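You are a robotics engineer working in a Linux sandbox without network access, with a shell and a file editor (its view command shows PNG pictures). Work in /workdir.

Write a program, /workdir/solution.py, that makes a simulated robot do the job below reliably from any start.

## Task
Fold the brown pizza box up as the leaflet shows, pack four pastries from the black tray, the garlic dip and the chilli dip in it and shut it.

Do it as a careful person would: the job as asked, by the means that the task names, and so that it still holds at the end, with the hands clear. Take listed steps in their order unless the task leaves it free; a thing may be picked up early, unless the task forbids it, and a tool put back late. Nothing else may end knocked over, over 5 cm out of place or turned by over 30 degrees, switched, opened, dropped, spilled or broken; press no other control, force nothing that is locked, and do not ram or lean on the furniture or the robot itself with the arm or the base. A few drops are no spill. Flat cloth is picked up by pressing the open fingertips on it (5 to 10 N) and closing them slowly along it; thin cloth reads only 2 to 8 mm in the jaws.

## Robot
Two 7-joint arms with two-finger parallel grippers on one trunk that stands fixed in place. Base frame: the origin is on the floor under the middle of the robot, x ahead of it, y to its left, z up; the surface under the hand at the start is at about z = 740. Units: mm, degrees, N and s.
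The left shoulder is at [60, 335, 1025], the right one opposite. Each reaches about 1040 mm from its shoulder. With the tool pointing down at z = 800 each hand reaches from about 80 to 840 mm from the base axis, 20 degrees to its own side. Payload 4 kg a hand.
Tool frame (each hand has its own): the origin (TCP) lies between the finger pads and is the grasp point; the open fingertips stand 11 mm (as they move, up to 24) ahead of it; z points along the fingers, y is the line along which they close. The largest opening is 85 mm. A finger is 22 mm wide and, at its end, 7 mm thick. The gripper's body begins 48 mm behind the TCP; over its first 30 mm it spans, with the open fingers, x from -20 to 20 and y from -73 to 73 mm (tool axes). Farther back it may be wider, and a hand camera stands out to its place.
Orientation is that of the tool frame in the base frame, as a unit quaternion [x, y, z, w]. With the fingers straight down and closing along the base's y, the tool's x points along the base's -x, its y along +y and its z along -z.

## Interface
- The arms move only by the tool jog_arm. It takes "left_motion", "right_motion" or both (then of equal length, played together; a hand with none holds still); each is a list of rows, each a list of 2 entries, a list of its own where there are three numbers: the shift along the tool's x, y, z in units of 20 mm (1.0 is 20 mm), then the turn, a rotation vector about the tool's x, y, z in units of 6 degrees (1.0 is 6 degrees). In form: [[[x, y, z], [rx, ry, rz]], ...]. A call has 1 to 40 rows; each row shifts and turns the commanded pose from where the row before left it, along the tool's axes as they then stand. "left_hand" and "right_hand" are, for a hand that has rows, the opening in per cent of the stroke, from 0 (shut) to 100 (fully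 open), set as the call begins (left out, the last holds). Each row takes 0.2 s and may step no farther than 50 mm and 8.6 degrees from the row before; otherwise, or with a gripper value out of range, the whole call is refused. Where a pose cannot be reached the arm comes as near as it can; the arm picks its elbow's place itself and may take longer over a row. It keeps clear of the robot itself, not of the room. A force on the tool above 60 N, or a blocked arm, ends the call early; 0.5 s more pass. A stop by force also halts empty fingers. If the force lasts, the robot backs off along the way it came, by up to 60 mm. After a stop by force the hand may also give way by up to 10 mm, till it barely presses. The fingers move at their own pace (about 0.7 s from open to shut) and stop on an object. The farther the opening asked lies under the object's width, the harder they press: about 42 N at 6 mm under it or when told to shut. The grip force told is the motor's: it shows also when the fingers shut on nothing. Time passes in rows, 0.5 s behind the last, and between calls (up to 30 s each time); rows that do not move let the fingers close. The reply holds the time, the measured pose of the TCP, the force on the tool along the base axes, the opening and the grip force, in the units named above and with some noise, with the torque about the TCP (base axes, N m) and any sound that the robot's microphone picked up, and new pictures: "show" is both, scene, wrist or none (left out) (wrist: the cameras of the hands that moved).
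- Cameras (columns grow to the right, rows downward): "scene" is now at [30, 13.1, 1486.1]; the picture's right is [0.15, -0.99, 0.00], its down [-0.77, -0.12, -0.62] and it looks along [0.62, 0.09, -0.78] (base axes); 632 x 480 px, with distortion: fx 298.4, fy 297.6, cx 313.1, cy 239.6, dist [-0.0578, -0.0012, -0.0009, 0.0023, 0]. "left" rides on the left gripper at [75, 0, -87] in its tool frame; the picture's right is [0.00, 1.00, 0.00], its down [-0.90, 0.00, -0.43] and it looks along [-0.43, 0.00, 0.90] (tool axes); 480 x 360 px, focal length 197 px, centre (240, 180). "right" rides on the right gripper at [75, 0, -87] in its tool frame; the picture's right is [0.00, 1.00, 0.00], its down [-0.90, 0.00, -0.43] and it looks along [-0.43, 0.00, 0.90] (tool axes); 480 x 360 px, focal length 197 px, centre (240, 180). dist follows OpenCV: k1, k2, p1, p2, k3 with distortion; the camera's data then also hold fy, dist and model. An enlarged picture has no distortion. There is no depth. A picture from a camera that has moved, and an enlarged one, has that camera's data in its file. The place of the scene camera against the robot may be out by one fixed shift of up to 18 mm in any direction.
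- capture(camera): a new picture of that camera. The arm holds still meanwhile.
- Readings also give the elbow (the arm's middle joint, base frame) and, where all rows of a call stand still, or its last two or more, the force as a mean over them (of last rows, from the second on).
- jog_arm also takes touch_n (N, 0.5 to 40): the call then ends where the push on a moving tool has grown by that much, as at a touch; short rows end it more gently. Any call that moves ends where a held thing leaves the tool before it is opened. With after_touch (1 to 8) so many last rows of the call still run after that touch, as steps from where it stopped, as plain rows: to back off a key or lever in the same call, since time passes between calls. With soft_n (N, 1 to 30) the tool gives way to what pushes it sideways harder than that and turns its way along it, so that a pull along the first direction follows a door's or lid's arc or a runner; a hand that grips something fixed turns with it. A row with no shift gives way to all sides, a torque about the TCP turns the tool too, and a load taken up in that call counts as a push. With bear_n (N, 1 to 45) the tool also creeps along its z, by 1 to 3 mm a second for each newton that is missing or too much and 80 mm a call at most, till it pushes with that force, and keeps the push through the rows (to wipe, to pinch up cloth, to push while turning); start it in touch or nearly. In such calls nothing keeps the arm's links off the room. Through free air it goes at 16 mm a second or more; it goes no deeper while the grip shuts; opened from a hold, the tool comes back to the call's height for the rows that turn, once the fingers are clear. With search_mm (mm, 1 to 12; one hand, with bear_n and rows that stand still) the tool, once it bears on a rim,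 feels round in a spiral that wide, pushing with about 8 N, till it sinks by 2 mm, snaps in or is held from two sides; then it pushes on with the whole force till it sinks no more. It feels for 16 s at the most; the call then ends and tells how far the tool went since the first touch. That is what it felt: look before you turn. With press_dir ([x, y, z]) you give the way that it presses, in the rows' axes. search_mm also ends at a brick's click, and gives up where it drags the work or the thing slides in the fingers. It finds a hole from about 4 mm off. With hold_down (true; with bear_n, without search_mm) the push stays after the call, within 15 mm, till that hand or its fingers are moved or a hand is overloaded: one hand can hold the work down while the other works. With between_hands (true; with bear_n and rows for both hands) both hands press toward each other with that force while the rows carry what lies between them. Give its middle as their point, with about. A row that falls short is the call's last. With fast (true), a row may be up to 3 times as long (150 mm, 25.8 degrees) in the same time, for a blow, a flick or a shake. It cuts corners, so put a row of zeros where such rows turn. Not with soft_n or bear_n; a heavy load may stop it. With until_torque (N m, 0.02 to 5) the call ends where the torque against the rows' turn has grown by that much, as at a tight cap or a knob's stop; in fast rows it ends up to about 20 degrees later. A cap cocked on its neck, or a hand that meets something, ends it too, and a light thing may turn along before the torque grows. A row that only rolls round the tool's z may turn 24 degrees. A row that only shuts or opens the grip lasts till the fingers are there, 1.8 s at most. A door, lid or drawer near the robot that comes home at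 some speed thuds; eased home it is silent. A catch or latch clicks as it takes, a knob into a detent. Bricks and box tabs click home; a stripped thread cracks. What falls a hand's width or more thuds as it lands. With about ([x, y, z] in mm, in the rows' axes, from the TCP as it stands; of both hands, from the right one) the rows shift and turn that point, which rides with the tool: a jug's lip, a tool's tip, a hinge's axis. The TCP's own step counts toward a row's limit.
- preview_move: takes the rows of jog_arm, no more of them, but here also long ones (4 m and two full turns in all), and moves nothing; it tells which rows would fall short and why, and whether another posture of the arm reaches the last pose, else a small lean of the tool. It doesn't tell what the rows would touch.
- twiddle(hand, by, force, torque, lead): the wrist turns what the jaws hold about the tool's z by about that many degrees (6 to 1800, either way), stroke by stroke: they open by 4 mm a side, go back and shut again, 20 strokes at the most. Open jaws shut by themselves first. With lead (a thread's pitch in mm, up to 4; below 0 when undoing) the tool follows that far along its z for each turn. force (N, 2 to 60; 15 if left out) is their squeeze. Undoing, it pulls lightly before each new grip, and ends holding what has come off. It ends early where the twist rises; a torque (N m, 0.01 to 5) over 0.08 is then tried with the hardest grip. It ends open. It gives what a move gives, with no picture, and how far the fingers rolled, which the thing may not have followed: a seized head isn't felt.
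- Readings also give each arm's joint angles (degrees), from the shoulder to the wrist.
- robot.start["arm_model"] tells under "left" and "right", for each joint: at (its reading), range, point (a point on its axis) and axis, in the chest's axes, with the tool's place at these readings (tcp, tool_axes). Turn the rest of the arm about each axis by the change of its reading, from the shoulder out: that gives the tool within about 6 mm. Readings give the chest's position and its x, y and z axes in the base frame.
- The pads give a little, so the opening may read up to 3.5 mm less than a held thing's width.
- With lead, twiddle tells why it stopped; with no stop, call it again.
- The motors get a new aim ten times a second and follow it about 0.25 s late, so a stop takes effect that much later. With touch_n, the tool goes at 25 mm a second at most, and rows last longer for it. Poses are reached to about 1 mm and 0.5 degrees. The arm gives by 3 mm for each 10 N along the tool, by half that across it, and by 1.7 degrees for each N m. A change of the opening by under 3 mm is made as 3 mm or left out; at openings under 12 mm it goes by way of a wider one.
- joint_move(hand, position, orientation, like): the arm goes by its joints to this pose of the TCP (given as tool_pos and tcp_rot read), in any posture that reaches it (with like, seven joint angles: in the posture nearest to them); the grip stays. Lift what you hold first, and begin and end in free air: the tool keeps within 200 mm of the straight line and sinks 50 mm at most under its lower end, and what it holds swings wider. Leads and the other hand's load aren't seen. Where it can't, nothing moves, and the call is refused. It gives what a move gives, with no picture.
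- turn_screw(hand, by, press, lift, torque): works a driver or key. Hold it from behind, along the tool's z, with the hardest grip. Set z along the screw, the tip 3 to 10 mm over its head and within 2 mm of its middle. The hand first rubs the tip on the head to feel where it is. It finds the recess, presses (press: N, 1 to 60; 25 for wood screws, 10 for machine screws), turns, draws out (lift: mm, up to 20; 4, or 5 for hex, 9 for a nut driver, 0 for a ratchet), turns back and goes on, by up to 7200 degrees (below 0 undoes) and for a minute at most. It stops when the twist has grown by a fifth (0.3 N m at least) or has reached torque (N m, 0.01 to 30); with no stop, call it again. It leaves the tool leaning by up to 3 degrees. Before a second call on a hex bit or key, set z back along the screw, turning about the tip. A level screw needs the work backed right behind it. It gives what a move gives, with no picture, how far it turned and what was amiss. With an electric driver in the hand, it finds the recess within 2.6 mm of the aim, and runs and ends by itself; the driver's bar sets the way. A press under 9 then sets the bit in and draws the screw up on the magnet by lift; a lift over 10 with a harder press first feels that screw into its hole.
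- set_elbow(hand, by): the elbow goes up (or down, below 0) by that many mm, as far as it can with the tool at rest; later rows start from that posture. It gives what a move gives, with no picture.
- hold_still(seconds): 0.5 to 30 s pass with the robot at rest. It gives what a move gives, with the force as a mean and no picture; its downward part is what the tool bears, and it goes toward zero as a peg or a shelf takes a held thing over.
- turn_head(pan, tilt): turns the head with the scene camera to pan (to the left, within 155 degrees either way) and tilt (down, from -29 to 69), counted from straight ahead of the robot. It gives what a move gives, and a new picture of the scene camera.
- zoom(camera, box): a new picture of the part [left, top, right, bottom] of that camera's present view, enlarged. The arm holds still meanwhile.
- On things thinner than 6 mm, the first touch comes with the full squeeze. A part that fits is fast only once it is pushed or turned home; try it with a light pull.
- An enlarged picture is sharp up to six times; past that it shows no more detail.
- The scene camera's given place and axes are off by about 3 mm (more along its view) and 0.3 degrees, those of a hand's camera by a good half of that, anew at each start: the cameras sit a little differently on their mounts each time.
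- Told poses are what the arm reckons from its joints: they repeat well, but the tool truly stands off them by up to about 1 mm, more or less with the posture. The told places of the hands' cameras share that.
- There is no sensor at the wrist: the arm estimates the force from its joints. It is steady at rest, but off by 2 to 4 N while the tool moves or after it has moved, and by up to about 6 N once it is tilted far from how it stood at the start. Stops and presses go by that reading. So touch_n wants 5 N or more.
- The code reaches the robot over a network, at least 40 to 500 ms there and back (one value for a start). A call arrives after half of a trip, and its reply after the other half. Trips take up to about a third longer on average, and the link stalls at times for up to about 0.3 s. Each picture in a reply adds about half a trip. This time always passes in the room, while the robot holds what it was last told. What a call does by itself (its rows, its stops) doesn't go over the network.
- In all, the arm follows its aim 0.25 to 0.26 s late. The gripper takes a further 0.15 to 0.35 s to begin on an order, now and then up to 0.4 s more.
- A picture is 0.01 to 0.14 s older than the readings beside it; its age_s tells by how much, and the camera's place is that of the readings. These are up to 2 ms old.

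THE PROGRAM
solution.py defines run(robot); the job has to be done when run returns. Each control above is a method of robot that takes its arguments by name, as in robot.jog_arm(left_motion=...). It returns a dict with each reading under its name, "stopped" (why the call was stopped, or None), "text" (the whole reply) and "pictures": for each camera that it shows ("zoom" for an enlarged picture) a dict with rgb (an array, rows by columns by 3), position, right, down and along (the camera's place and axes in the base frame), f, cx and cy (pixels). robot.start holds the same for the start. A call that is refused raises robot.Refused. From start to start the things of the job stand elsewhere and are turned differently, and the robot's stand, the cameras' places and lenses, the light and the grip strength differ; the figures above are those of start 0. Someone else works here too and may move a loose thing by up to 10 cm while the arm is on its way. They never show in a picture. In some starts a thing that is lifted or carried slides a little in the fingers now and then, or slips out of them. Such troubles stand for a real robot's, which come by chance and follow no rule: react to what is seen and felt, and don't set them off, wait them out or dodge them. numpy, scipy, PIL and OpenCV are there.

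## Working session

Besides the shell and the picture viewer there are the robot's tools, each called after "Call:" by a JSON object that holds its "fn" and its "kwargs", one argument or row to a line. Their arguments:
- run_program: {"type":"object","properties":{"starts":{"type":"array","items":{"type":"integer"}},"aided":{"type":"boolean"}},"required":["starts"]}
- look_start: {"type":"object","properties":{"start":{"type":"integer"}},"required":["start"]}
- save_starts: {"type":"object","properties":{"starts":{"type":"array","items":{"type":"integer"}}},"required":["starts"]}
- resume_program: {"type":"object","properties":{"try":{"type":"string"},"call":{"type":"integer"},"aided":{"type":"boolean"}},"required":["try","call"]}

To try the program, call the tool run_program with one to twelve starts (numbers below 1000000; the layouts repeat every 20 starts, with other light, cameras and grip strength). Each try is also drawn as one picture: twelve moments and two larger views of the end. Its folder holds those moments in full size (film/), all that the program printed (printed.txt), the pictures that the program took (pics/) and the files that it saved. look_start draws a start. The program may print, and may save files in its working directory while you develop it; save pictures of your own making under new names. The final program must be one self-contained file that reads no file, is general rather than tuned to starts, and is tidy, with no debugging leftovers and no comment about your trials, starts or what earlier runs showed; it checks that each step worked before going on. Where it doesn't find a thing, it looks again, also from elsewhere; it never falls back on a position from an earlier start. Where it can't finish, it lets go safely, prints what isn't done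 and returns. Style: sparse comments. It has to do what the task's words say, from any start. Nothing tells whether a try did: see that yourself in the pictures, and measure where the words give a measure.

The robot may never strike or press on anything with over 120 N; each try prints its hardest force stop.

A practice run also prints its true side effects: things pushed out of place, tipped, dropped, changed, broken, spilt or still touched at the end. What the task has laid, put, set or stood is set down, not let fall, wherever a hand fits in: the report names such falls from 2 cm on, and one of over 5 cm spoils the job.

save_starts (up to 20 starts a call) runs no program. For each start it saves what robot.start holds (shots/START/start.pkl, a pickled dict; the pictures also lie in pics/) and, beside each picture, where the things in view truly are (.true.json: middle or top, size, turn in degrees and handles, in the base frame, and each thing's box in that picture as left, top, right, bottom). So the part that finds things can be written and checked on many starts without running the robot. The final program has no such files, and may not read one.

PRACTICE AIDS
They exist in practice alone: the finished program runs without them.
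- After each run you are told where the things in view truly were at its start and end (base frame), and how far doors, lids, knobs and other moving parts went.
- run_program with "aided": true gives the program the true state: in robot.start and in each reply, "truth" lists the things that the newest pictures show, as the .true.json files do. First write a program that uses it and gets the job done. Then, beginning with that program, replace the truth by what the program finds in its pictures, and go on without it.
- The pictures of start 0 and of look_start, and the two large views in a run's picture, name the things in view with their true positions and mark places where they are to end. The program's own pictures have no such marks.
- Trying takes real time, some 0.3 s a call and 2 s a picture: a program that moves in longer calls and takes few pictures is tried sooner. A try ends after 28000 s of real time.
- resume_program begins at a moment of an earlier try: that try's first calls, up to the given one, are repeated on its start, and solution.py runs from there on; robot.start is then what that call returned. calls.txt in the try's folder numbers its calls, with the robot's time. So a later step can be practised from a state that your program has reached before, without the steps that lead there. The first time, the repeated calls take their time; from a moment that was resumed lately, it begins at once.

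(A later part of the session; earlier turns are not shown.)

```bash
cd /workdir && cat src/c_robot.py && sed -n 1,470p src/d_job.py
```

```text
LEANS = sorted(range(-24, 25, 2), key=abs)


def wrist_reach(hand, tool):
    return norm(tool[:3] - 309.5 * orient(*tool[3:])[:, 2] - V(60, 335 * SIDE[hand], 1025))


def easiest(hand, options, poses):
    """The first option for which all poses(option) are within the arm's reach, else the one that comes nearest."""
    return min(options, key=lambda option: max(max(268 - reach, reach - 705, 0)
                                               for reach in (wrist_reach(hand, tool) for tool in poses(option))))


def within_reach(hand, tool, rise=0):
    """The pose, leaning about the fingertips towards the shoulder or away from it if the arm needs that."""
    towards, tip = unit(V(60, 335 * SIDE[hand]) - tool[:2]), drawn_back(tool, -20)[:3]

    def leaning(lean):
        return pose(tip + 30 * sin(abs(lean)) * Z, tool[3], tool[4:] + lean * towards, 20 * Z)
    return leaning(easiest(hand, LEANS, lambda lean: [leaning(lean), shift(leaning(lean), rise * Z)]))


class Chain:
    """An arm's kinematics."""

    def __init__(self, model, chest):
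        self.axes, self.points = unit(V(*model['axis'])), V(*model['point']) + chest
        self.at, self.range = V(*model['at']), V(*model['range'])
        self.tcp, self.tool = V(*model['tcp']) + chest, V(*model['tool_axes']).T

    def forward(self, joints):
        R, t, points, axes = np.eye(3), np.zeros(3), [], []
        for axis, point, angle in zip(self.axes, self.points, joints - self.at):
            points.append(R @ point + t)
            axes.append(R @ axis)
            turn = rot(axis, angle)
            R, t = R @ turn, t + R @ (point - turn @ point)
        tcp = R @ self.tcp + t
        return tcp, R @ self.tool, np.vstack([np.cross(axes, tcp - points).T, np.transpose(axes)])

    def solve(self, tool, joints):
        weights = V(1, 1, 1, 300, 300, 300)
        for _ in range(80):
            tcp, R, J = self.forward(joints)
            J = J * weights[:, None]
            error = np.r_[tool[:3] - tcp, Rotation.from_matrix(orient(*tool[3:]) @ R.T).as_rotvec()] * weights
            change = np.degrees(J.T @ np.linalg.solve(J @ J.T + 25 * np.eye(6), error))
            joints = np.clip(joints + change * 15 / max(15, abs(change).max()), *self.range.T)
            if abs(change).max() < .1:
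                break
        return joints


class Arms:
    """Moves the hands through poses in the base frame."""

    def __init__(self, robot):
        self.robot, self.read, self.clicks = robot, dict(robot.start), 0
        self.chains = {hand: Chain(robot.start['arm_model'][hand], V(*self.read['chest position'])) for hand in HANDS}
        self.aim = {hand: V(0, 0, 0, -35 * SIDE[hand], 0, 0) for hand in HANDS}
        self.taken_at = {}
        for hand in HANDS:
            self.sync(hand)

    def call(self, control, **arguments):
        reply = getattr(self.robot, control)(**arguments)
        self.read.update(reply)
        self.clicks += sum(line.count('click') for line in reply['text'].split('\n') if 'heard' in line)
        return reply

    def measured(self, hand):
        R = Rotation.from_quat(self.read[hand + '_tcp_rot']).as_matrix()
        return posed(self.read[hand + '_tool_pos'], R, self.aim[hand][3])

    def sync(self, hand):
        self.aim[hand] = self.measured(hand)

    def width(self, hand):
        return self.read[hand + '_grip_width']

    def force(self, hand):
        return norm(V(*self.read[hand + '_force']))

    def lag(self, hand):
        return norm(self.measured(hand)[:3] - self.aim[hand][:3])

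    def squeeze(self, hand):
        return self.read[hand + '_finger_force']

    def pressing(self, hand, tool, force):
        """The aim that makes the springy arm push with this force when the tool is held at this pose."""
        chain = self.chains[hand]
        _, R, J = chain.forward(chain.solve(tool, V(*self.read[hand + '_joint angles'])))
        give = J[:3] @ np.diag(V(.82, 1.13, 1.25, .6, 2.1, 2.6, 0) * 1e-6) @ J[:3].T + R @ np.diag([.1, .1, .29]) @ R.T
        return shift(tool, give @ force)

    def swing(self, hand, tool):
        """Goes to the pose by the joints, with the elbow up."""
        side = SIDE[hand]
        bearing = heading(tool[:2] - V(60, 335 * side))
        like = self.chains[hand].solve(tool, V(-bearing * side, 30, 0, 85, 0, 65, (bearing - tool[3]) * side))
        self.call('joint_move', hand=hand, position=tool[:3].tolist(), like=like.tolist(),
                  orientation=Rotation.from_matrix(orient(*tool[3:])).as_quat().tolist())
        self.aim[hand] = tool

    def row(self, hand, tool):
        R, step = orient(*self.aim[hand][3:]), tool[:3] - self.aim[hand][:3]
        self.aim[hand] = tool
        return [(R.T @ step / 20).tolist(), (Rotation.from_matrix(R.T @ orient(*tool[3:])).as_rotvec(True) / 6).tolist()]

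    def go(self, ways, step=46, turn=8.2, widths=None, **options):
        """Takes each hand through its poses, by at most so many mm and degrees a row."""
        hands, count = list(ways), max(map(len, ways.values()))
        marks = np.stack([[self.aim[hand], *way] + [way[-1]] * (count - len(way)) for hand, way in ways.items()], 1)
        path = []
        for a, b in zip(marks, marks[1:]):
            change = b - a
            rows = max(norm(change[:, :3]).max() / step, (abs(change[:, 3]) + norm(change[:, 4:])).max() / turn)
            path += list(np.linspace(a, b, int(rows - 1e-6) + 2)[1:])
        options.update({hand + '_hand': width / .85 for hand, width in (widths or {}).items() if width is not None})
        while path:
            part, path = path[:40], path[40:]
            motions = {hand + '_motion': [self.row(hand, tools[i]) for tools in part] for i, hand in enumerate(hands)}
            reply = self.call('jog_arm', **motions, **options)
            short = 'out of reach' in reply['text'] or any(self.lag(hand) > 8 + 1.1 * self.force(hand) for hand in hands)
            for hand in HANDS:
                free = self.aim[hand][2] > TABLE + 90 and self.force(hand) < 4.5 and hand not in self.taken_at
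                if reply['stopped'] or hand in hands and (short or free and self.lag(hand) > 2.3):
                    self.sync(hand)
            if not reply['stopped'] and not short:
                continue
            if 'left the tool' not in (reply['stopped'] or '') or any(hand in self.taken_at for hand in hands):
                raise Trouble(reply['stopped'] or 'a pose was out of reach')
            path = part + path
            now = V(*[self.aim[hand] for hand in hands])
            path = path[norm((path - now).reshape(len(path), -1)).argmin():]
            return self.go({hand: [tools[i] for tools in path] for i, hand in enumerate(hands)}, step, turn, **options)

    def move(self, hand, *way, width=None, **options):
        self.go({hand: way}, widths={hand: width}, **options)

    def rise(self, hand, height, **options):
        self.move(hand, shift(self.aim[hand], height * Z), **options)

    def grip(self, hand, width, rows=3):
        self.move(hand, *[self.aim[hand]] * rows, width=width)

    def release(self, hand, width):
        self.taken_at.pop(hand, None)
        self.grip(hand, width)

    def wait(self, seconds):
        self.call('hold_still', seconds=seconds)

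    def let_go(self):
        """Sets down what is held and draws both hands up and out."""
        for hand in sorted(HANDS, key=lambda hand: (hand in self.taken_at, self.read[hand + '_force'][2] > 15,
                                                     -norm(self.aim[hand][4:]))):
            if hand in self.taken_at:
                level = self.taken_at.pop(hand)
                with contextlib.suppress(Trouble, self.robot.Refused):
                    self.wait(.5)
                    if self.squeeze(hand) > .6:
                        self.rise(hand, min(0, level - self.aim[hand][2]), touch_n=7)
                with contextlib.suppress(Trouble, self.robot.Refused):
                    self.grip(hand, max(32, self.width(hand) + 8))
            with contextlib.suppress(Trouble, self.robot.Refused):
                if self.aim[hand][2] < TABLE + 150:
                    self.move(hand, drawn_back(self.aim[hand], 45), step=10)
                    self.move(hand, within_reach(hand, shift(self.aim[hand], max(0, TABLE + 160 - self.aim[hand][2]) * Z)))
            self.sync(hand)


ALL = list(PANELS)
OUTLINE = np.vstack([EDGES[name][0] for name in ALL])
# What must be clear of other things while the walls are folded, and while the lid is: card and fingers.
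WALLS_ROOM = np.vstack([OUTLINE, dotted(V(-55, 202, 0), V(-25, 202, 0)), dotted(V(165, -130, 0), V(165, 130, 0))])
LID_ROOM = np.vstack([OUTLINE[OUTLINE[:, 1] < -135], dotted(V(-20, -365, 0), V(20, -365, 0)),
                      dotted(V(-105, 110, 0), V(105, 110, 0)), dotted(V(170, -270, 0), V(170, 90, 0))])
KINDS = ('pastry', 'garlic dip', 'chilli dip')
# Kind, x, y and the hand's azimuth in the box.
SLOTS = (('pastry', -54, -32, 0), ('pastry', -50, 28, 90), ('pastry', 0, 28, 90), ('pastry', 50, 28, 90),
         ('garlic dip', 50, -44, 90), ('chilli dip', 2, -44, 0))


class Leaf:
    """A panel that a closed hand pushes round its crease from outside."""

    def __init__(self, box, crease, out, size, height=0):
        self.box, self.crease, self.out, self.size = box, V(*crease, CARD / 2 + height), V(*out, 0), size

    def along(self, angle):
        return self.out * cos(angle) + Z * sin(angle)

    def inward(self, angle):
        return self.box.vec(*self.along(angle + 90))

    def finger(self, angle, azimuth, lean, depth=14):
        """The pose at which the fingers touch the panel at this angle, reaching `depth` past its edge."""
        R = orient(azimuth, *lean)

        def half(direction):
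            return 11 * abs(R[:, 0] @ direction) + 7 * abs(R[:, 1] @ direction)
        face = max(angle, heading(-V(R[:, 2] @ self.out, R[2, 2])))
        normal = self.along(face + 90)
        edge = self.crease + self.size * self.along(angle) - CARD / 2 * self.along(angle + 90) - half(normal) * normal
        if angle < 90:
            depth = min(depth, (edge[2] - half(Z) - 3) / sin(face))
        return self.box.pose(edge - depth * self.along(face), azimuth, lean)


def fingers(thing, azimuth, opening):
    """Points on the table that open fingers cover round a thing."""
    points = V(*itertools.product((-11, 0, 11), [side * (opening / 2 + more) for side in (1, -1) for more in (0, 9)], [0]))
    return thing[:2] + (points @ rot(Z, azimuth).T)[:, :2]


def turnable(hand, azimuths):
    """These azimuths as the wrist can reach them."""
    azimuths = [wrap(azimuth + 30 * SIDE[hand]) - 30 * SIDE[hand] for azimuth in azimuths]
    return [azimuth for azimuth in azimuths if -185 <= azimuth * SIDE[hand] <= 125]


def breadth(kind, thing, endways=False):
    """How wide a thing is between the fingers."""
    if kind == 'pastry':
        return 66 if endways else (36, 23, 36)[int(thing[3])]
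    return 40.5 if thing[3] == UPSIDE_DOWN else 44


def rolling(kind, thing, azimuth, lean, height):
    """The pose that holds a thing by its middle, with the wrist leaning away from the camera's side."""
    return pose((*thing[:2], TABLE + height), azimuth, -lean * V(cos(azimuth), sin(azimuth)),
                (0, 0, tips(breadth(kind, thing, True)) - 4))


class Job:
    def __init__(self, robot):
        self.arms = Arms(robot)
        self.head = self.fix = self.view = self.box = self.edge = self.room = self.lost = None
        self.angles, self.overfold, self.packed = {}, {}, []
        self.retry = self.last_try = False

    @property
    def hands(self):
        """The hand by the front wall and the hand by the lid."""
        return HANDS[::self.box.front]

    def angle(self, name):
        return self.angles.get(name, 0)

    def scene(self, point, half):
        size = V(1, .75) * min(310, self.head.f * half / ((point - self.head.eye) @ self.head.axes[2]))
        middle = np.clip(self.head.project(point), size, V(*self.head.rgb.shape[1::-1]) - size)
        window = np.r_[middle - size, middle + size].astype(int).tolist()
        return View(self.arms.call('zoom', camera='scene', box=window)['pictures']['zoom'], self.fix)

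    def park(self):
        for hand in sorted(HANDS, key=lambda hand: -SIDE[hand] * self.arms.aim[hand][1]):
            self.arms.swing(hand, V(330, 520 * SIDE[hand], 1080, 0, 0, 0))

    def aside(self):
        """Takes both hands out of the camera's way."""
        ways, height = {}, TABLE + max(130, corners(self.angles, ALL)[:, 2].max() + 55)
        for hand, y in zip(self.hands, (210, -400 if self.angle('front') else -250)):
            aim = self.arms.aim[hand]
            ways[hand] = [within_reach(hand, shift(aim, max(0, height - aim[2]) * Z)),
                          np.r_[self.box.point(0, y)[:2], height, aim[3], 0, 10 * SIDE[hand]]]
        self.arms.go(ways)

    def survey(self):
        """Finds the blank, the table's edge and the things round it, and sets the scene camera by the hands' cameras."""
        arms, self.fix = self.arms, None
        self.park()
        self.head = View(arms.call('turn_head', pan=0, tilt=55)['pictures']['scene'])
        for half, reach, turn in ((430, 180, 45), (600, 320, 90)):
            view = self.scene(V(480, -20, TABLE), half)
            seen, score, _ = max((fit(view, Frame(480, 0, 0, front), {}, ALL, reach, turn) for front in (1, -1)),
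                                 key=lambda found: found[1])
            if score > .45:
                break
        middle = seen.point(0, -70)
        seen, _, lift = fit(self.scene(middle, 320), seen, {}, ALL, 12, 3, depth=True)
        table, close = self.scene(V(520, 0, TABLE), 760), []
        for turned in (self.edge_hands(seen)):
            arms.go({hand: [V(min(middle[0], 560), middle[1] + 130 * SIDE[hand], 1050,
                              -180 * SIDE[hand] * (hand == turned), 0, 0)] for hand in HANDS}, widths=dict.fromkeys(HANDS, 85))
            for hand in HANDS:
                left = 15 if (hand == 'left') == (hand == turned) else 145
                view = View(arms.call('zoom', camera=hand, box=[left, 0, left + 320, 240])['pictures']['zoom'])
                found = fit(view, seen, {}, ALL, 30, 1.5)[0]
                close.append(np.r_[found.centre[:2], found.yaw])
        close = np.array(close)
        if norm(close[:, :2] - close[:, :2].mean(0)).max() > 8:
            raise Trouble('the cameras disagree on where the blank lies')
        self.box = Frame(*close.mean(0), seen.front)
        turn = rot(Z, self.box.yaw - seen.yaw)
        self.fix = turn, self.box.centre - turn @ (seen.centre + lift * Z)
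        table.correct(self.fix)
        self.edge = table_edge(table)
        self.room = Room(table, self.edge)

    @staticmethod
    def edge_hands(box):
        """The hand that tips the blank over the table's edge, and the hand that folds the far side."""
        return HANDS[::1 if box.centre[1] < 40 else -1]
< truncated lines 308-381 >
... self.arms.move(hand, tool, step=25)
        self.arms.grip(hand, 0, 4)
        self.arms.taken_at[hand] = tool[2]
        if not least < self.arms.width(hand) < most:
            raise Trouble('the wall is not between the fingers')

    def push_over(self, hand, leaf, azimuth, lean, start, end, forces, seconds, back):
        """Folds a panel well past where it is to stay, lets the crease set and eases off."""
        arms = self.arms
        arms.move(hand, *[arms.pressing(hand, leaf.finger(angle, azimuth, lean),
                                        np.interp(angle, (start, 130, max(end, 131)), forces) * leaf.inward(angle))
                          for angle in np.linspace(start, end, 16)], step=10)
        arms.wait(seconds)
        way = [leaf.finger(angle, azimuth, lean) for angle in np.linspace(end - 10, back, 7)]
        arms.move(hand, *way, shift(way[-1], 20 * Z), shift(way[-1], 80 * Z), step=30)

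    def bend(self, hand, name, leaf, azimuth, lean, end, forces, seconds, back):
        """Comes down outside a panel that already stands up a little, and folds it."""
        start = max(20, self.angle(name) - 15)
        outside = shift(leaf.finger(start, azimuth, lean), 12 * leaf.box.vec(*leaf.out))
        self.arms.move(hand, shift(outside, 75 * Z), outside, width=0)
        self.push_over(hand, leaf, azimuth, lean, start, end + self.overfold.get(name, 0), forces, seconds, back)

    def free_place(self, start, outline, xs, yaw=0):
        """The frame with the most room for this outline that the box can slide to."""
        def worth(frame):
            between = start.moved(*(frame.centre - start.centre)[:2] / 2, (frame.yaw - start.yaw) / 2)
            return (min(20, self.room.clearance(frame.place(outline))) - .03 * abs(frame.centre[1] - start.centre[1])
                    + .5 * min(5, self.room.clearance(between.place(outline))) - .04 * abs(frame.centre[0] - 480))
        return max((Frame(x, start.centre[1] + y, yaw, start.front) for x in xs for y in span(130, 4)), key=worth)

    def work_place(self, outline):
        return self.free_place(self.box, outline, self.edge + 152 + np.arange(0, 160, 6))

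    def slide_to_edge(self):
        """Drags the flat blank with both hands until its near side overhangs the table."""
        arms, holder, gap = self.arms, self.edge_hands(self.box)[0], self.edge - PLATE
        x, slack = 153 + max(self.edge - 115, PLATE + .17 * gap), np.clip(.11 * gap, 3.5, 7)

        def finger(hand, frame, height=0):
            point = frame.point(45, 165 if hand == self.hands[0] else -290, CARD + height)
            return pose(point, SIDE[holder] * (90 if hand == holder else 180))

        def hover(frame, *heights):
            return {hand: [finger(hand, frame, height) for height in heights] for hand in HANDS}

        def press(frames, force):
            return {hand: [arms.pressing(hand, finger(hand, frame), force) for frame in frames] for hand in HANDS}
        for _ in range(8):
            arms.go(hover(self.box, 35), widths=dict.fromkeys(HANDS, 0))
            if self.locate() > 12:
                continue
            start, way = self.box, [self.box]
            for share in (.35, .7, 1):
                way.append(self.free_place(way[-1], OUTLINE, [x + (1 - share) * (start.centre[0] - x)],
                                           (1 - share) * start.yaw))
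            off = way[-1].centre - start.centre
            if abs(off[0]) < slack and abs(off[1]) < 14 and abs(start.yaw) < .3 * slack:
                return arms.go(hover(start, 100))
            way = [start.moved(*1.1 * (frame.centre - start.centre)[:2], 1.1 * (frame.yaw - start.yaw)) for frame in way[1:]]
            arms.go(hover(start, 6))
            arms.go(press([start], -9 * Z), step=4)
            arms.go(press(way, -9 * Z + 3 * unit(off)), step=9)
            arms.go(hover(way[-1], 3, 20), step=8)
            self.box = start.moved(*off[:2], -start.yaw)
        raise Trouble("the blank does not slide to the table's edge")

    def far_side(self):
        """Rocks the blank on the table's edge, so that a finger fits under its far side, and folds that."""
        arms, flat = self.arms, self.angle('far side') < 12
        if flat:
            self.slide_to_edge()
        holder, folder = self.edge_hands(self.box)
        mirror, lever = SIDE[holder], min(30, self.edge - PLATE - 17)

        def side():
            return Leaf(self.box.facing(mirror), (101.5, -30), (1, 0), 51)

        def rocker(lean):
            edge = V(self.edge, self.box.centre[1] + 35 * mirror, TABLE)
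            return pose(edge + rot(Y, min(lean, 0)) @ V(95.5 - lever, 0, CARD), 90 * mirror, (lean, 4 * mirror),
                        (11, 49.5 * mirror, tips(85)))
        lean = easiest(folder, [(26, -k) for k in range(14, 40, 2)],
                       lambda lean: [shift(side().finger(35, 180, lean), 30 * X)])
        held, under = rocker(4), side().finger(36, 180, lean, 22)
        if flat:
            arms.go({holder: [shift(rocker(-16), 70 * Z), shift(rocker(-16), 14 * Z)],
                     folder: [shift(under, V(24, 0, 90))]}, widths={holder: 85, folder: 0})
            arms.move(holder, arms.pressing(holder, rocker(-16), -8 * Z), step=2.5)
            arms.move(folder, shift(under, 24 * X))
            arms.move(folder, under, step=6)
            if arms.force(folder) > 9:
                raise Trouble('the finger does not get under the far side')
            stages = ((-13, 14, 37, 0), (-10, 26, 38, 4), (-5, 34, 41, 7), (0, 36, 43, 8), (4, 36, 45, 8))
            arms.go({holder: [arms.pressing(holder, rocker(tilt), -load * Z) for tilt, load, _, _ in stages],
                     folder: [arms.pressing(folder, side().finger(angle, 180, lean, 20), push * side().inward(50))
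                              for _, _, angle, push in stages]}, step=3, turn=1.5)
            self.locate(['far side'])
            self.push_over(folder, side(), 180, lean, 48, 150, (7, 6, 24), 8, 75)
        else:
            arms.move(holder, shift(held, 90 * Z), shift(held, 8 * Z), width=85)
            arms.move(holder, arms.pressing(holder, held, -36 * Z), step=5)
            self.bend(folder, 'far side', side(), 180, lean, 150, (3, 6, 24), 8, 75)
        self.unhold(holder, held)
        self.aside()
        self.locate(['far side'])
        self.measure_panel('far side')
        self.demand('far side', 83, 76)

    def lift_near_side(self):
        """Carries the blank back onto the table by its far side, and tilts it while the near side is held flat."""
        arms, (front, back) = self.arms, self.hands

        def jaws(box, tilt=0, lean=0, height=0):
            corner = V(-101.5 + 203 * cos(tilt), 40, 203 * sin(tilt) + height)
            return box.pose(corner + 22 * V(sin(lean), 0, cos(lean)), 90, (lean, 18))
        goal = self.work_place(WALLS_ROOM)
        arms.go({front: [shift(jaws(self.box), 90 * Z)], back: [goal.pose((-60, -200, 140), 180, (0, -10))]},
                widths={front: 50, back: 85})
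        self.pinch(front, lambda box: shift(jaws(box), 2 * X), 50, 1, 8)
        arms.move(front, jaws(self.box, height=2), jaws(goal, height=2), jaws(goal), step=12, turn=3)
        self.box = goal
        self.locate()
        box, slip = self.box, jaws(goal) - jaws(self.box)
        held = self.hold(back, box, (-122, -35), 180, (0, -2), 25)
        arc = [jaws(box, tilt, -.35 * tilt) + slip for tilt in np.linspace(0, 46, 9)]
        arms.move(front, *arc[1:], step=14)
        arms.wait(6)
        self.unhold(back, held, 60)
        arms.move(back, shift(held, box.vec(-10, -40, 110)))
        arms.move(front, *arc[-2::-1], step=14)
        arms.release(front, 50)
        arms.rise(front, 80)
        self.angles['near side'] = 24

    def near_side(self):
        if self.angle('near side') < 14:
            self.lift_near_side()
        holder, folder = HANDS[::1 if self.box.centre[1] > 0 else -1]

        def side():
            return Leaf(self.box.facing(SIDE[holder]), (-101.5, -45), (-1, 0), 51)
        lean = easiest(folder, [(-12, -k) for k in (15, 10, 5)], lambda lean: [shift(side().finger(20, 0, lean), -12 * X)])
        self.aside()
        self.arms.go({holder: [side().box.pose((15, 25, 110), 0, (3, 2))], folder: [shift(side().finger(20, 0, lean), 100 * Z)]})
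        self.locate(['near side'])
        held = self.hold(holder, side().box, (15, 25), 0, (3, 2))
        self.bend(folder, 'near side', side(), 0, lean, 149, (1, 5, 24), 8, 75)
        self.unhold(holder, held)
        self.aside()
        self.locate(['near side'])
        self.measure_panel('near side')
        self.demand('near side', 83, 76)

    def fold_ear(self, hand, name, sx, sy, end):
        def finger(angle, lean=0):
            along, ahead = V(-sx * sin(angle), sy * cos(angle), 0), V(-sx * cos(angle), -sy * sin(angle), 0)
            half = 11 * abs(ahead[0]) + 8 * abs(ahead[1])
            return self.box.pose(V(104 * sx, 79 * sy, np.interp(angle, (55, 100), (18, 26))) + 35 * along - (half + CARD / 2) * ahead, 0, (lean, 3 * sy))
        start, end = min(self.angle(name), 70) - 32, end + self.overfold.get(name, 0)
        lean = easiest(hand, LEANS, lambda lean: [finger(start, lean), finger(0, lean), shift(finger(start, lean), 55 * Z)])
        self.arms.move(hand, shift(finger(start, lean), 55 * Z), finger(start, lean), width=0)
        self.arms.move(hand, *[finger(angle, lean) for angle in np.linspace(start + 12, end, 15)], step=12)
        self.arms.wait(4)
        way = [finger(angle, lean) for angle in np.linspace(end - 15, 50, 6)]
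        self.arms.move(hand, *way, shift(way[-1], 20 * Z), shift(way[-1], 55 * Z), step=30)

    def ears(self):
        # The front ears stay short of square, so that the front wall guides them in.
        ends = (('front', 1, 124, 58), ('back', -1, 150, 70))
        for (end, sy, reach, wanted), (folder, holder) in zip(ends, (self.hands, self.hands[::-1])):
            todo = [(f'{where} {end} ear', sx) for where, sx in (('far', 1), ('near', -1))
                    if self.angle(f'{where} {end} ear') < wanted]
            if todo:
                self.arms.go({folder: [self.box.pose((40, 130 * sy, 100), 0, (0, 8 * sy))],
                              holder: [self.box.pose((0, -140 * sy, 100), 90, (0, -8 * sy))]}, widths={folder: 0, holder: 85})
                self.locate()
                held = self.hold(holder, self.box, (0, -140 * sy), 90, (0, -8 * sy), 20)
                for name, sx in todo:
                    self.fold_ear(folder, name, sx, sy, reach)
                    self.angles[name] = .57 * reach
                self.unhold(holder, held)
        self.aside()
        self.locate([name for name in ALL if 'ear' in name.split()])
        for side in ('far side', 'near side'):
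            self.measure_panel(side)
        for (end, _, _, wanted), where in itertools.product(ends, ('far', 'near')):
            self.demand(f'{where} {end} ear', wanted, 45)

    def measure_front(self):
        self.aside()
        self.locate(['front'])
        self.measure(family('front'), {'front': np.arange(0, 91, 6.), 'rim': np.arange(0, 91, 15.),
                                       'inner': np.arange(0, 91, 10.)})

    def lift_front(self, under):
        """Lifts the box by its near side, so that a finger fits under the flat front wall at the pose under()."""
        arms, (front, back) = self.arms, self.hands

        def wall(box):
            return box.pose((-102, 10, 24), -90, (0, -12))
        arms.go({front: [shift(under(), self.box.vec(0, 25, 100))], back: [shift(wall(self.box), 90 * Z)]},
                widths={front: 0, back: 55})
        self.pinch(back, wall, 55, 1, 8, ['front'])
        arms.move(back, shift(wall(self.box), self.box.vec(7, 0, 60)), step=12)
        arms.move(front, shift(under(), self.box.vec(0, 22, 100)), shift(under(), self.box.vec(0, 22, 12)))
        arms.move(front, shift(under(), self.box.vec(0, 4, 7)), under(), step=8)
        arms.move(back, shift(wall(self.box), self.box.vec(2, 0, 12)), step=8)
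        arms.release(back, 45)
        arms.rise(back, 70)

    def raise_front(self):
        """Raises the front wall and creases its rim and inner wall, with closed fingers: an open one would curl."""
        arms, (front, back) = self.arms, self.hands

        def pushing(angle, depth=14):
            chain = Leaf(self.box, (-40, 81.5), (0, 1), 107)
            tool = chain.finger(angle, np.interp(angle, (30, 80), (-90, 0)), (0, np.interp(angle, (15, 88), (48, 12))), depth)
            return arms.pressing(front, tool, np.interp(angle, (16, 18, 70, 86), (0, 3, 3, 1)) * chain.inward(angle))

        def nail(y, z, lean):
            return self.box.pose((-40, y, z), 0, (0, lean))
        if self.retry:
            self.measure_front()
        start = max(18, self.angle('front') - 20)
        if self.angle('front') < 24:
            self.lift_front(lambda: pushing(16, 22))
        else:
            arms.move(front, *[shift(pushing(start), self.box.vec(0, 12, z)) for z in (100, 0)], width=0)
        held = self.hold(back, self.box, (0, -22), -90, (0, -25), 26)
        self.locate(['front'])
        arms.move(front, *map(pushing, np.linspace(start, 86, 10)), step=12)
        roll = [arms.pressing(front, nail(y, z, lean), self.box.vec(0, fy, fz))
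                for y, z, lean, fy, fz in ((81, 91, 12, -3, -1), (70, 86, 12, -3, -3), (62, 77, 12, -2, -5),
                                           (57, 65, 12, 0, -5), (56, 55, 12, 0, -6), (55, 42, 10, 2, -7),
                                           (54, 29, 6, 3, -6), (56, 20, 2, 4, -4))]
        # Half a roll first: with the rim bent, the inner wall comes down on the ears without pushing them in.
        arms.move(front, *roll[:5], step=6)
        arms.move(front, *roll[3::-1], pushing(75), *roll[:4], step=10)
        for tool in roll[4:]:
            arms.move(front, tool, step=5)
            caught = arms.force(front) > 22
            if caught:
                break
        arms.move(front, shift(arms.aim[front], self.box.vec(0, -10, 18)), nail(45, 65, 12), nail(60, 115, 12), step=12)
        self.unhold(back, held)
        self.angles['front'] = 50
        self.measure_front()
        if caught or self.angle('front') < 30 or self.angle('rim') + self.angle('inner') < 50:
            raise Trouble('the front wall has not taken its creases')

    def front_wall(self):
        """Straddles the front wall, presses its inner wall down over the ears and squeezes the two together."""
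        arms, (front, back) = self.arms, self.hands

        def jaws(y, z, lean=0):
            return self.box.pose((0, y, z), 0, (0, lean), (0, 24.5, tips(42)))
        self.raise_front()
        self.hover(front, lambda box: jaws(135, 120, 28), 42, ['front'])
        held = self.hold(back, self.box, (0, -22), -90, (0, -25), 26)
        arms.move(front, jaws(135, 64, 28))
        arms.move(front, jaws(45, 64, 28), step=10)
```

```bash
cd /workdir && sed -n 136,212p src/d_job.py
```

```text
    def locate(self, unsure=()):
        """Finds the box again, by the panels whose angles are known; tells how far it has moved."""
        names = [name for name in ALL if not any(name in family(other) for other in unsure)]
        for reach, turn in ((110, 15), (200, 45)):
            self.view = self.scene(self.box.point(0, -70), reach + 200)
            near = fit(self.view, self.box, self.angles, names, 16, 3)
            far = fit(self.view, self.box, self.angles, names, reach, turn)
            box, score, _ = far if far[1] > 1.2 * near[1] else near
            moved = norm(box.centre - self.box.centre) + 2 * abs(box.yaw - self.box.yaw)
            if score > (.18 if moved < 25 else .32):
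                self.box = box
                return moved
        raise Trouble('the box was not found')

    def measure(self, names, ranges):
        self.angles = gauge(self.view, self.box, self.angles, ranges, names)

    def measure_panel(self, name):
        """An upright panel shows by its fluted edge, a low one by its outline."""
        angles = gauge(self.view, self.box, self.angles, {name: np.arange(50, 116.)}, [name], crest)
        if crest(self.view, self.box, angles, [name]) < .28:
            return self.measure(family(name), {name: np.arange(0, 53, 2.)})
        for ear in family(name)[1:]:
            angles = gauge(self.view, self.box, angles, {ear: np.arange(-60, 120, 2.)}, [ear], crest)
        self.angles = angles

    def measure_lid(self):
        """Finds out whether the box stands on its floor or lies on its lid, and how far the back wall is up."""
        start, known, found = self.box, self.angles, []
        for tipped, unsure in ((0, ['back']), (1, ['front', 'far side', 'near side'])):
            self.box, self.angles = start, {**known, 'floor': tipped * known['back']}
            with contextlib.suppress(Trouble):
                self.locate(unsure)
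                trials = [{**known, 'floor': tipped * back, 'back': back} for back in np.arange(0, 66, .75)]
                angles = max(trials, key=lambda trial: match(self.view, self.box, trial, ALL)
                             - .003 * abs(trial['back'] - known['back']))
                found.append((match(self.view, self.box, angles, ALL), self.box, angles))
        if not found:
            raise Trouble('the box was not found')
        _, self.box, self.angles = max(found, key=lambda entry: entry[0])

    def demand(self, name, wanted, needed):
        """Checks a crease; one that sprang back too far is folded further the next time."""
        angle = self.angle(name)
        if angle < (needed if self.last_try else wanted):
            if angle > needed - 20:
                self.overfold[name] = min(14, self.overfold.get(name, 0) + (wanted + 3 - angle) / .6)
            raise Trouble(f'the {name} stands at {angle:.0f} degrees')

    def hover(self, hand, make, width=None, unsure=()):
        """Keeps the hand at the pose make(box) until the box is seen to lie still."""
        for _ in range(3):
            self.arms.move(hand, make(self.box), width=width)
            if self.locate(unsure) < 8:
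                return
        raise Trouble('the box keeps moving')

    def hold(self, hand, box, spot, azimuth, lean, force=28, width=85):
        """Presses the card on the table with open fingers."""
        tool = box.pose((*spot, CARD), azimuth, lean, (0, 0, tips(width)))
        self.arms.move(hand, shift(tool, 90 * Z), width=width)
        self.arms.move(hand, shift(tool, 8 * Z))
        self.arms.move(hand, self.arms.pressing(hand, tool, -force * Z), step=5)
        return tool

    def unhold(self, hand, tool, height=100):
        self.arms.move(hand, tool, shift(tool, 3 * Z), *[shift(tool, z * Z) for z in (6, 20, height)],
                       width=min(85, self.arms.width(hand) + 4))

    def pinch(self, hand, make, opening, least, most, unsure=()):
        self.hover(hand, lambda box: drawn_back(make(box), 70), opening, unsure)
        tool = make(self.box)
        self.arms.move(hand, tool, step=25)
        self.arms.grip(hand, 0, 4)
        self.arms.taken_at[hand] = tool[2]
        if not least < self.arms.width(hand) < most:
```

```bash
cd /workdir && sed -n 460,720p src/d_job.py
```

```text
    def front_wall(self):
        """Straddles the front wall, presses its inner wall down over the ears and squeezes the two together."""
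        arms, (front, back) = self.arms, self.hands

        def jaws(y, z, lean=0):
            return self.box.pose((0, y, z), 0, (0, lean), (0, 24.5, tips(42)))
        self.raise_front()
        self.hover(front, lambda box: jaws(135, 120, 28), 42, ['front'])
        held = self.hold(back, self.box, (0, -22), -90, (0, -25), 26)
        arms.move(front, jaws(135, 64, 28))
        arms.move(front, jaws(45, 64, 28), step=10)
        arms.move(front, *[arms.pressing(front, jaws(y, z, lean), self.box.vec(0, fy, fz))
                           for y, z, lean, fy, fz in ((44, 50, 26, 0, -3), (43, 36, 18, 1, -5), (42, 20, 8, 4, -4), (42, 8, 0, 4, -2))],
                  step=5)
        self.unhold(back, held)
        arms.clicks = 0
        for _ in range(5):
            arms.grip(front, 0, 6)
            width = arms.width(front)
            if width < 14:
                break
            arms.grip(front, width + 4)
        arms.grip(front, min(85, width + 36))
        arms.rise(front, 80, step=25)
        if not 5 < width < 14:
            raise Trouble('the inner wall does not close')
        self.angles.update({'front': 90, 'rim': 88, 'inner': 92, 'far side': 90, 'near side': 90,
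                            'far front ear': 90, 'near front ear': 90})

    def lock_front(self):
        """Pinches the double wall and pushes it down, then presses the rim, until the tabs click into the floor."""
        arms, (front, back) = self.arms, self.hands
        arms.go({front: [self.box.pose((0, 78, 90), 0)], back: [self.box.pose((0, -400, 130), 0, (0, -10))]})
        self.pinch(front, lambda box: box.pose((0, 78, 22), 0), 40, 5, 14, ['rim'])
        tool = arms.aim[front]
        arms.move(front, arms.pressing(front, tool, -26 * Z), tool, step=2)
        arms.release(front, 40)
        arms.rise(front, 60)
        for x in (-50, 50):
            tool = self.box.pose((x, 78, 53), 0)
            arms.move(front, shift(tool, 30 * Z), width=0)
            arms.move(front, shift(tool, 5 * Z))
            arms.move(front, arms.pressing(front, tool, -26 * Z), step=3)
            arms.move(front, shift(tool, 30 * Z), step=10)
        arms.rise(front, 25)
        if not arms.clicks:
            raise Trouble('the tabs have not clicked')

    def take_front(self):
        """Pinches the front wall of the standing or tipped box. Gives the grip's pose for any tip about the back crease."""
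        arms, hand = self.arms, self.hands[0]

        def jaws(box, lean, tip=0):
            turn = box.axes @ rot(X, tip) @ box.axes.T
            point = box.point(0, -81.5) + turn @ box.vec(0, 159.5, 16)
            R = turn @ orient(box.yaw, *box.vec(lean, 0)[:2])
            return posed(point - tips(0) * R[:, 2], R, box.yaw)
        lean = easiest(hand, LEANS, lambda lean: [jaws(self.box, lean), drawn_back(jaws(self.box, lean, 42), 70)])
        self.pinch(hand, lambda box: jaws(box, lean, self.angle('floor')), 40, 5, 14, ['back'] * (not self.angle('floor')))
        goal = self.work_place(LID_ROOM)
        if not self.angle('floor') and norm(goal.centre - self.box.centre) + 3 * abs(self.box.yaw) > 18:
            arms.move(hand, shift(jaws(self.box, lean), Z), shift(jaws(goal, lean), Z), jaws(goal, lean), step=12, turn=3)
            self.box = goal
            self.locate(['back'])
            return functools.partial(jaws, goal, lean)
        return functools.partial(jaws, self.box, lean)

    def tip(self, jaws, angle):
        """Turns the pinched box about its back crease, and lets go."""
        arms, hand = self.arms, self.hands[0]
        arms.move(hand, *map(jaws, np.linspace(self.angle('floor'), angle, 8)[1:]), step=9)
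        self.angles['floor'] = angle
        arms.release(hand, 40)
        arms.move(hand, drawn_back(arms.aim[hand], 80), step=25)
        self.aside()
        self.measure_lid()

    def back_wall(self):
        """Raises the back wall by the lid's end, then presses it home against the ears."""
        arms, (front, back), lean = self.arms, self.hands, (0, -46)
        arms.go({front: [self.box.pose((0, 78, 100), 0)], back: [self.box.pose((0, -380, 130), 90, lean)]},
                widths={front: 40, back: 0})
        level, box = self.take_front()(), self.box
        chain, wall = Leaf(box, (0, -81.5), (0, -1), 247), Leaf(box, (0, -81.5), (0, -1), 51)
        under = chain.finger(7, 90, lean, 22)
        arms.move(front, level + np.r_[box.vec(0, 2.3, .5), 0, box.vec(0, 8)[:2]], step=5, turn=2)
        arms.move(back, shift(under, box.vec(0, -25, 100)), shift(under, box.vec(0, -25, 3)))
        arms.move(back, under, step=8)
        arms.move(front, arms.pressing(front, level, -5 * Z), step=5, turn=2)
        sweep = [chain.finger(angle, np.interp(angle, (30, 80), (90, 0)), lean, 26) for angle in np.linspace(9, 84, 13)]
        slide = [chain.finger(angle, 0, lean, depth) for angle, depth in ((85, 110), (86, 205))]
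        arms.move(back, *sweep, *slide, step=16)
        arms.go({front: [arms.pressing(front, level, box.vec(0, -14, -5))],
                 back: [arms.pressing(back, wall.finger(90, 0, lean, 10), box.vec(0, 16))]}, step=3)
        arms.wait(5)
        arms.go({front: [level], back: [slide[-1]]}, step=4)
        arms.move(back, *slide[::-1], *sweep[:4:-1], shift(sweep[5], box.vec(0, -50, 50)), step=25)
        arms.release(front, 40)
        arms.rise(front, 70)
        self.angles['back'] = 40
        self.aside()
        self.measure_lid()
        self.demand('back', 30, 20)

    def start_crease(self, name, azimuth, reach):
        """Pinches a flat panel of the raised lid from the lid's end, and turns it about its crease."""
        arms, hand, sx = self.arms, self.hands[1], PANELS[name][1][0]
        spot = V(121 * sx, -243 if sx else -301, CARD / 2)

        def jaws(skew, angle=0):
            R, t = folded({**self.angles, name: angle})[name]
            x, z = (self.box.axes @ R @ rot(Z, skew) @ axis for axis in (X * cos(azimuth), Y))
            return posed(self.box.place(R @ spot + t) - tips(0) * z, np.c_[x, np.cross(z, x), z],
                         self.box.yaw + self.box.front * azimuth)
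        skew = easiest(hand, LEANS[:13], lambda skew: [jaws(skew), drawn_back(jaws(skew), 120), jaws(skew, reach)])
        arms.move(hand, drawn_back(jaws(skew), 120), drawn_back(jaws(skew), 50), width=36)
        arms.move(hand, jaws(skew), step=14)
        arms.grip(hand, 0, 4)
        if not 1 < arms.width(hand) < 8:
            arms.grip(hand, 36)
            raise Trouble(f'the {name} is not between the fingers')
        arms.move(hand, *[jaws(skew, angle) for angle in np.linspace(0, reach, 9)[1:]], turn=6)
        self.angles[name] = .55 * reach
        arms.wait(3)
        arms.move(hand, *[jaws(skew, angle) for angle in np.linspace(reach, .55 * reach, 5)[1:]])
        arms.grip(hand, 24)
        arms.move(hand, drawn_back(arms.aim[hand], 120), step=25)

    def stand_up(self):
        if self.retry:
            self.aside()
            self.measure_lid()
        if self.angle('floor'):
            self.tip(self.take_front(), 0)
        if self.angle('floor'):
            raise Trouble('the box still lies on its lid')

    def lay_on_lid(self):
        """Starts the creases of the wings and the flap, and tips the box so that the table backs the lid."""
        self.stand_up()
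        jaws = self.take_front()
        self.measure(family('back'), {'back': self.angle('back') + span(6, .75)})
        for name, azimuth, reach in (('far wing', 0, 80), ('near wing', 180, 80), ('flap', 180, 56)):
            if self.angle(name) < 15:
                self.start_crease(name, azimuth, reach)
        self.arms.move(self.hands[1], np.r_[self.box.point(0, -430, 230), self.arms.aim[self.hands[1]][3], 0, 0])
        self.tip(jaws, self.angle('back') - 2)
        if not self.angle('floor'):
            raise Trouble('the box does not lie on its lid')

    def lid_panel(self, name):
        """Folds a wing or the flap while the other hand presses the lid on the table."""
        arms, (sx, sy, _) = self.arms, PANELS[name][1]
        holder, folder = self.hands[::-1 if sx < 0 else 1]
        if sx:
            spot, y = ((0, -175), -245) if sx > 0 else ((10, -270), -202)
            crease, azimuth, leans = (97 * sx, y), 90 + 90 * sx, [(k * sx, -20 * sx) for k in (12, 9, 6, 3)]
            fold, limits = (158, (3, 8, 9), 8, 60), (88, 78)
        else:
            # The flap stays short of square: pressing on the front wall, it keeps the lid shut.
            spot, crease, azimuth, leans = (0, -190), (0, -286), 90, [(0, -42)]
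            fold, limits = (102, (7, 9, 10), 1, 40), (46, 35)

        def leaf():
            return Leaf(self.box, crease, (sx, sy), 42)
        if self.retry:
            self.aside()
            self.measure_lid()
        if self.angle(name) < 15 or not self.angle('floor'):
            self.lay_on_lid()
        lean = easiest(folder, leans, lambda lean: [shift(leaf().finger(25, azimuth, lean), 12 * sx * X)])
        slant = (0, -10 if sx < 0 else 15)
        arms.go({holder: [self.box.pose((*spot, 175), 90, slant)], folder: [shift(leaf().finger(25, azimuth, lean), 165 * Z)]},
                widths={holder: 85, folder: 0})
        self.locate(['front', name])
        held = self.hold(holder, self.box, spot, 90, slant, 28)
        self.bend(folder, name, leaf(), azimuth, lean, *fold)
        self.unhold(holder, held)
        self.aside()
        self.locate(['front', name])
        self.measure_panel(name)
        self.demand(name, *limits)

    def in_box(self, spot):
        return (abs(self.box.local(V(*spot[:2], TABLE))[:2]) < (100, 80)).all()

    def outside(self, kind, view, middle, halves, step, fallen):
        """The things of this kind in the picture that are not packed yet, the nearest to the middle first."""
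        things = find(kind, view, middle[0] + span(halves[0], step), middle[1] + span(halves[1], step), fallen)
        packed = [self.box.point(*slot[1:3])[:2] for slot in self.packed]
        return sorted((thing for thing in things if thing[0] > self.edge and all(norm(thing[:2] - at) > 20 for at in packed)),
                      key=lambda thing: norm(thing[:2] - middle[:2]))

    def hand_for(self, spot):
        """Gives the hand on this spot's side, and takes the other away from the box."""
        hand, other = HANDS[::1 if spot[1] > self.box.centre[1] - 80 * self.box.front else -1]
        if abs(self.arms.aim[other][1] - self.box.centre[1]) < 380:
            away = V(min(self.box.centre[0], 520), self.box.centre[1] + 430 * SIDE[other], TABLE + 150)
            self.travel(other, np.r_[away, self.arms.aim[other][3], 0, 0])
        return hand

    def look_from_above(self, kind, spot):
        hand, spot = self.hand_for(spot), V(*spot[:2], TABLE + 150)
        spot[2] = max(spot[2], self.headroom(spot))
        self.travel(hand, within_reach(hand, np.r_[spot, 0, 0, 0]), width=85, show='wrist')
        return self.outside(kind, self.wrist_view(hand), spot, (160, 160), 1.5, True)

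    def look_from_afar(self, kind, side, fallen):
        middle = V(self.edge + 250, 340 * side, TABLE)
        things = self.outside(kind, self.scene(middle, 370), middle, (270, 370), 1.5, fallen)
        return sorted((thing for thing in things if not self.in_box(thing)),
                      key=lambda thing: (thing[3] != UPRIGHT, norm(thing[:2] - self.box.centre[:2])))

    def looks(self, kind):
        """Looks where a thing was lost, then on its usual side, on the other, and where the box may hide it."""
        usual = 1 if kind == 'pastry' else -1
        if self.lost is not None:
            yield self.look_from_above(kind, self.lost)
        yield from (self.look_from_afar(kind, side, False) for side in (usual, -usual))
        self.park()
        yield from (self.look_from_afar(kind, side, True) for side in (usual, -usual))
        yield from (self.look_from_above(kind, self.box.point(x, y)) for x, y in ((0, 0), (160, 0), (160, -230), (0, -330)))

    def wrist_view(self, hand):
        return View(self.arms.read['pictures'][hand])

    def headroom(self, points):
        """The least height at which a hand clears the box's walls and its raised lid at these places."""
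        lid, (x, y, _) = corners(self.angles, family('lid')), self.box.local(points).T
        by_lid = (abs(x) < 210) & (y < -60) & (y > lid[:, 1].min() - 110)
        return TABLE + np.where(by_lid, lid[:, 2].max() + 42, np.where((abs(x) < 190) & (abs(y) < 170), 92, 0))

    def travel(self, hand, tool, **options):
        """Goes to a pose, over the box where that is in the way."""
        marks = np.linspace(self.arms.aim[hand], tool, 13)
        floor = self.headroom(marks[:, :3])
        marks[:, 2] = np.max([marks[:, 2], floor, np.r_[floor[1:], 0], np.r_[0, floor[:-1]]], 0)
        self.arms.move(hand, *[within_reach(hand, mark) for mark in marks], tool, **options)

    def room_for(self, tool, opening, load=11):
        """How far the hand, and a load of this half length in it, stays from the box at this pose."""
        card = self.box.place(rims(self.angles))
        x, y, z = ((card - tool[:3]) @ orient(*tool[3:])).T
        behind = tips(opening) - z
        half_x = np.interp(behind, (25, 35, 41, 100, 104, 170), (load, 11, 20, 20, 38, 48))
        half_y = (np.interp(behind, (0, 35, 51, 88), (7, 14, 31, 62)) + opening * np.interp(behind, (45, 88), (.5, .13)))
        hand = np.max([abs(x) - half_x, abs(y) - half_y, -behind], 0)
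        camera = np.max([abs(x - 65) - 32, abs(y) - 28, z + 62], 0)
        return min(hand.min(), camera.min())

    def best_grip(self, hand, kind, thing, azimuth, others):
        """The pose, opening and width of the grip that keeps best clear of the box and of other things."""
        if kind == 'pastry':
            ways = ((False, (0, 180)), (True, (90, -90)))
        else:
            ways = ((False, (90, -90) if thing[3] == ON_SIDE else range(0, 360, 15)),)
        grips = []
        for endways, turns in ways:
            width = breadth(kind, thing, endways)
            for turn, more in itertools.product(turnable(hand, thing[2] + V(*turns)), (18, 12, 7)):
                covered = fingers(thing, turn, width + more)
```

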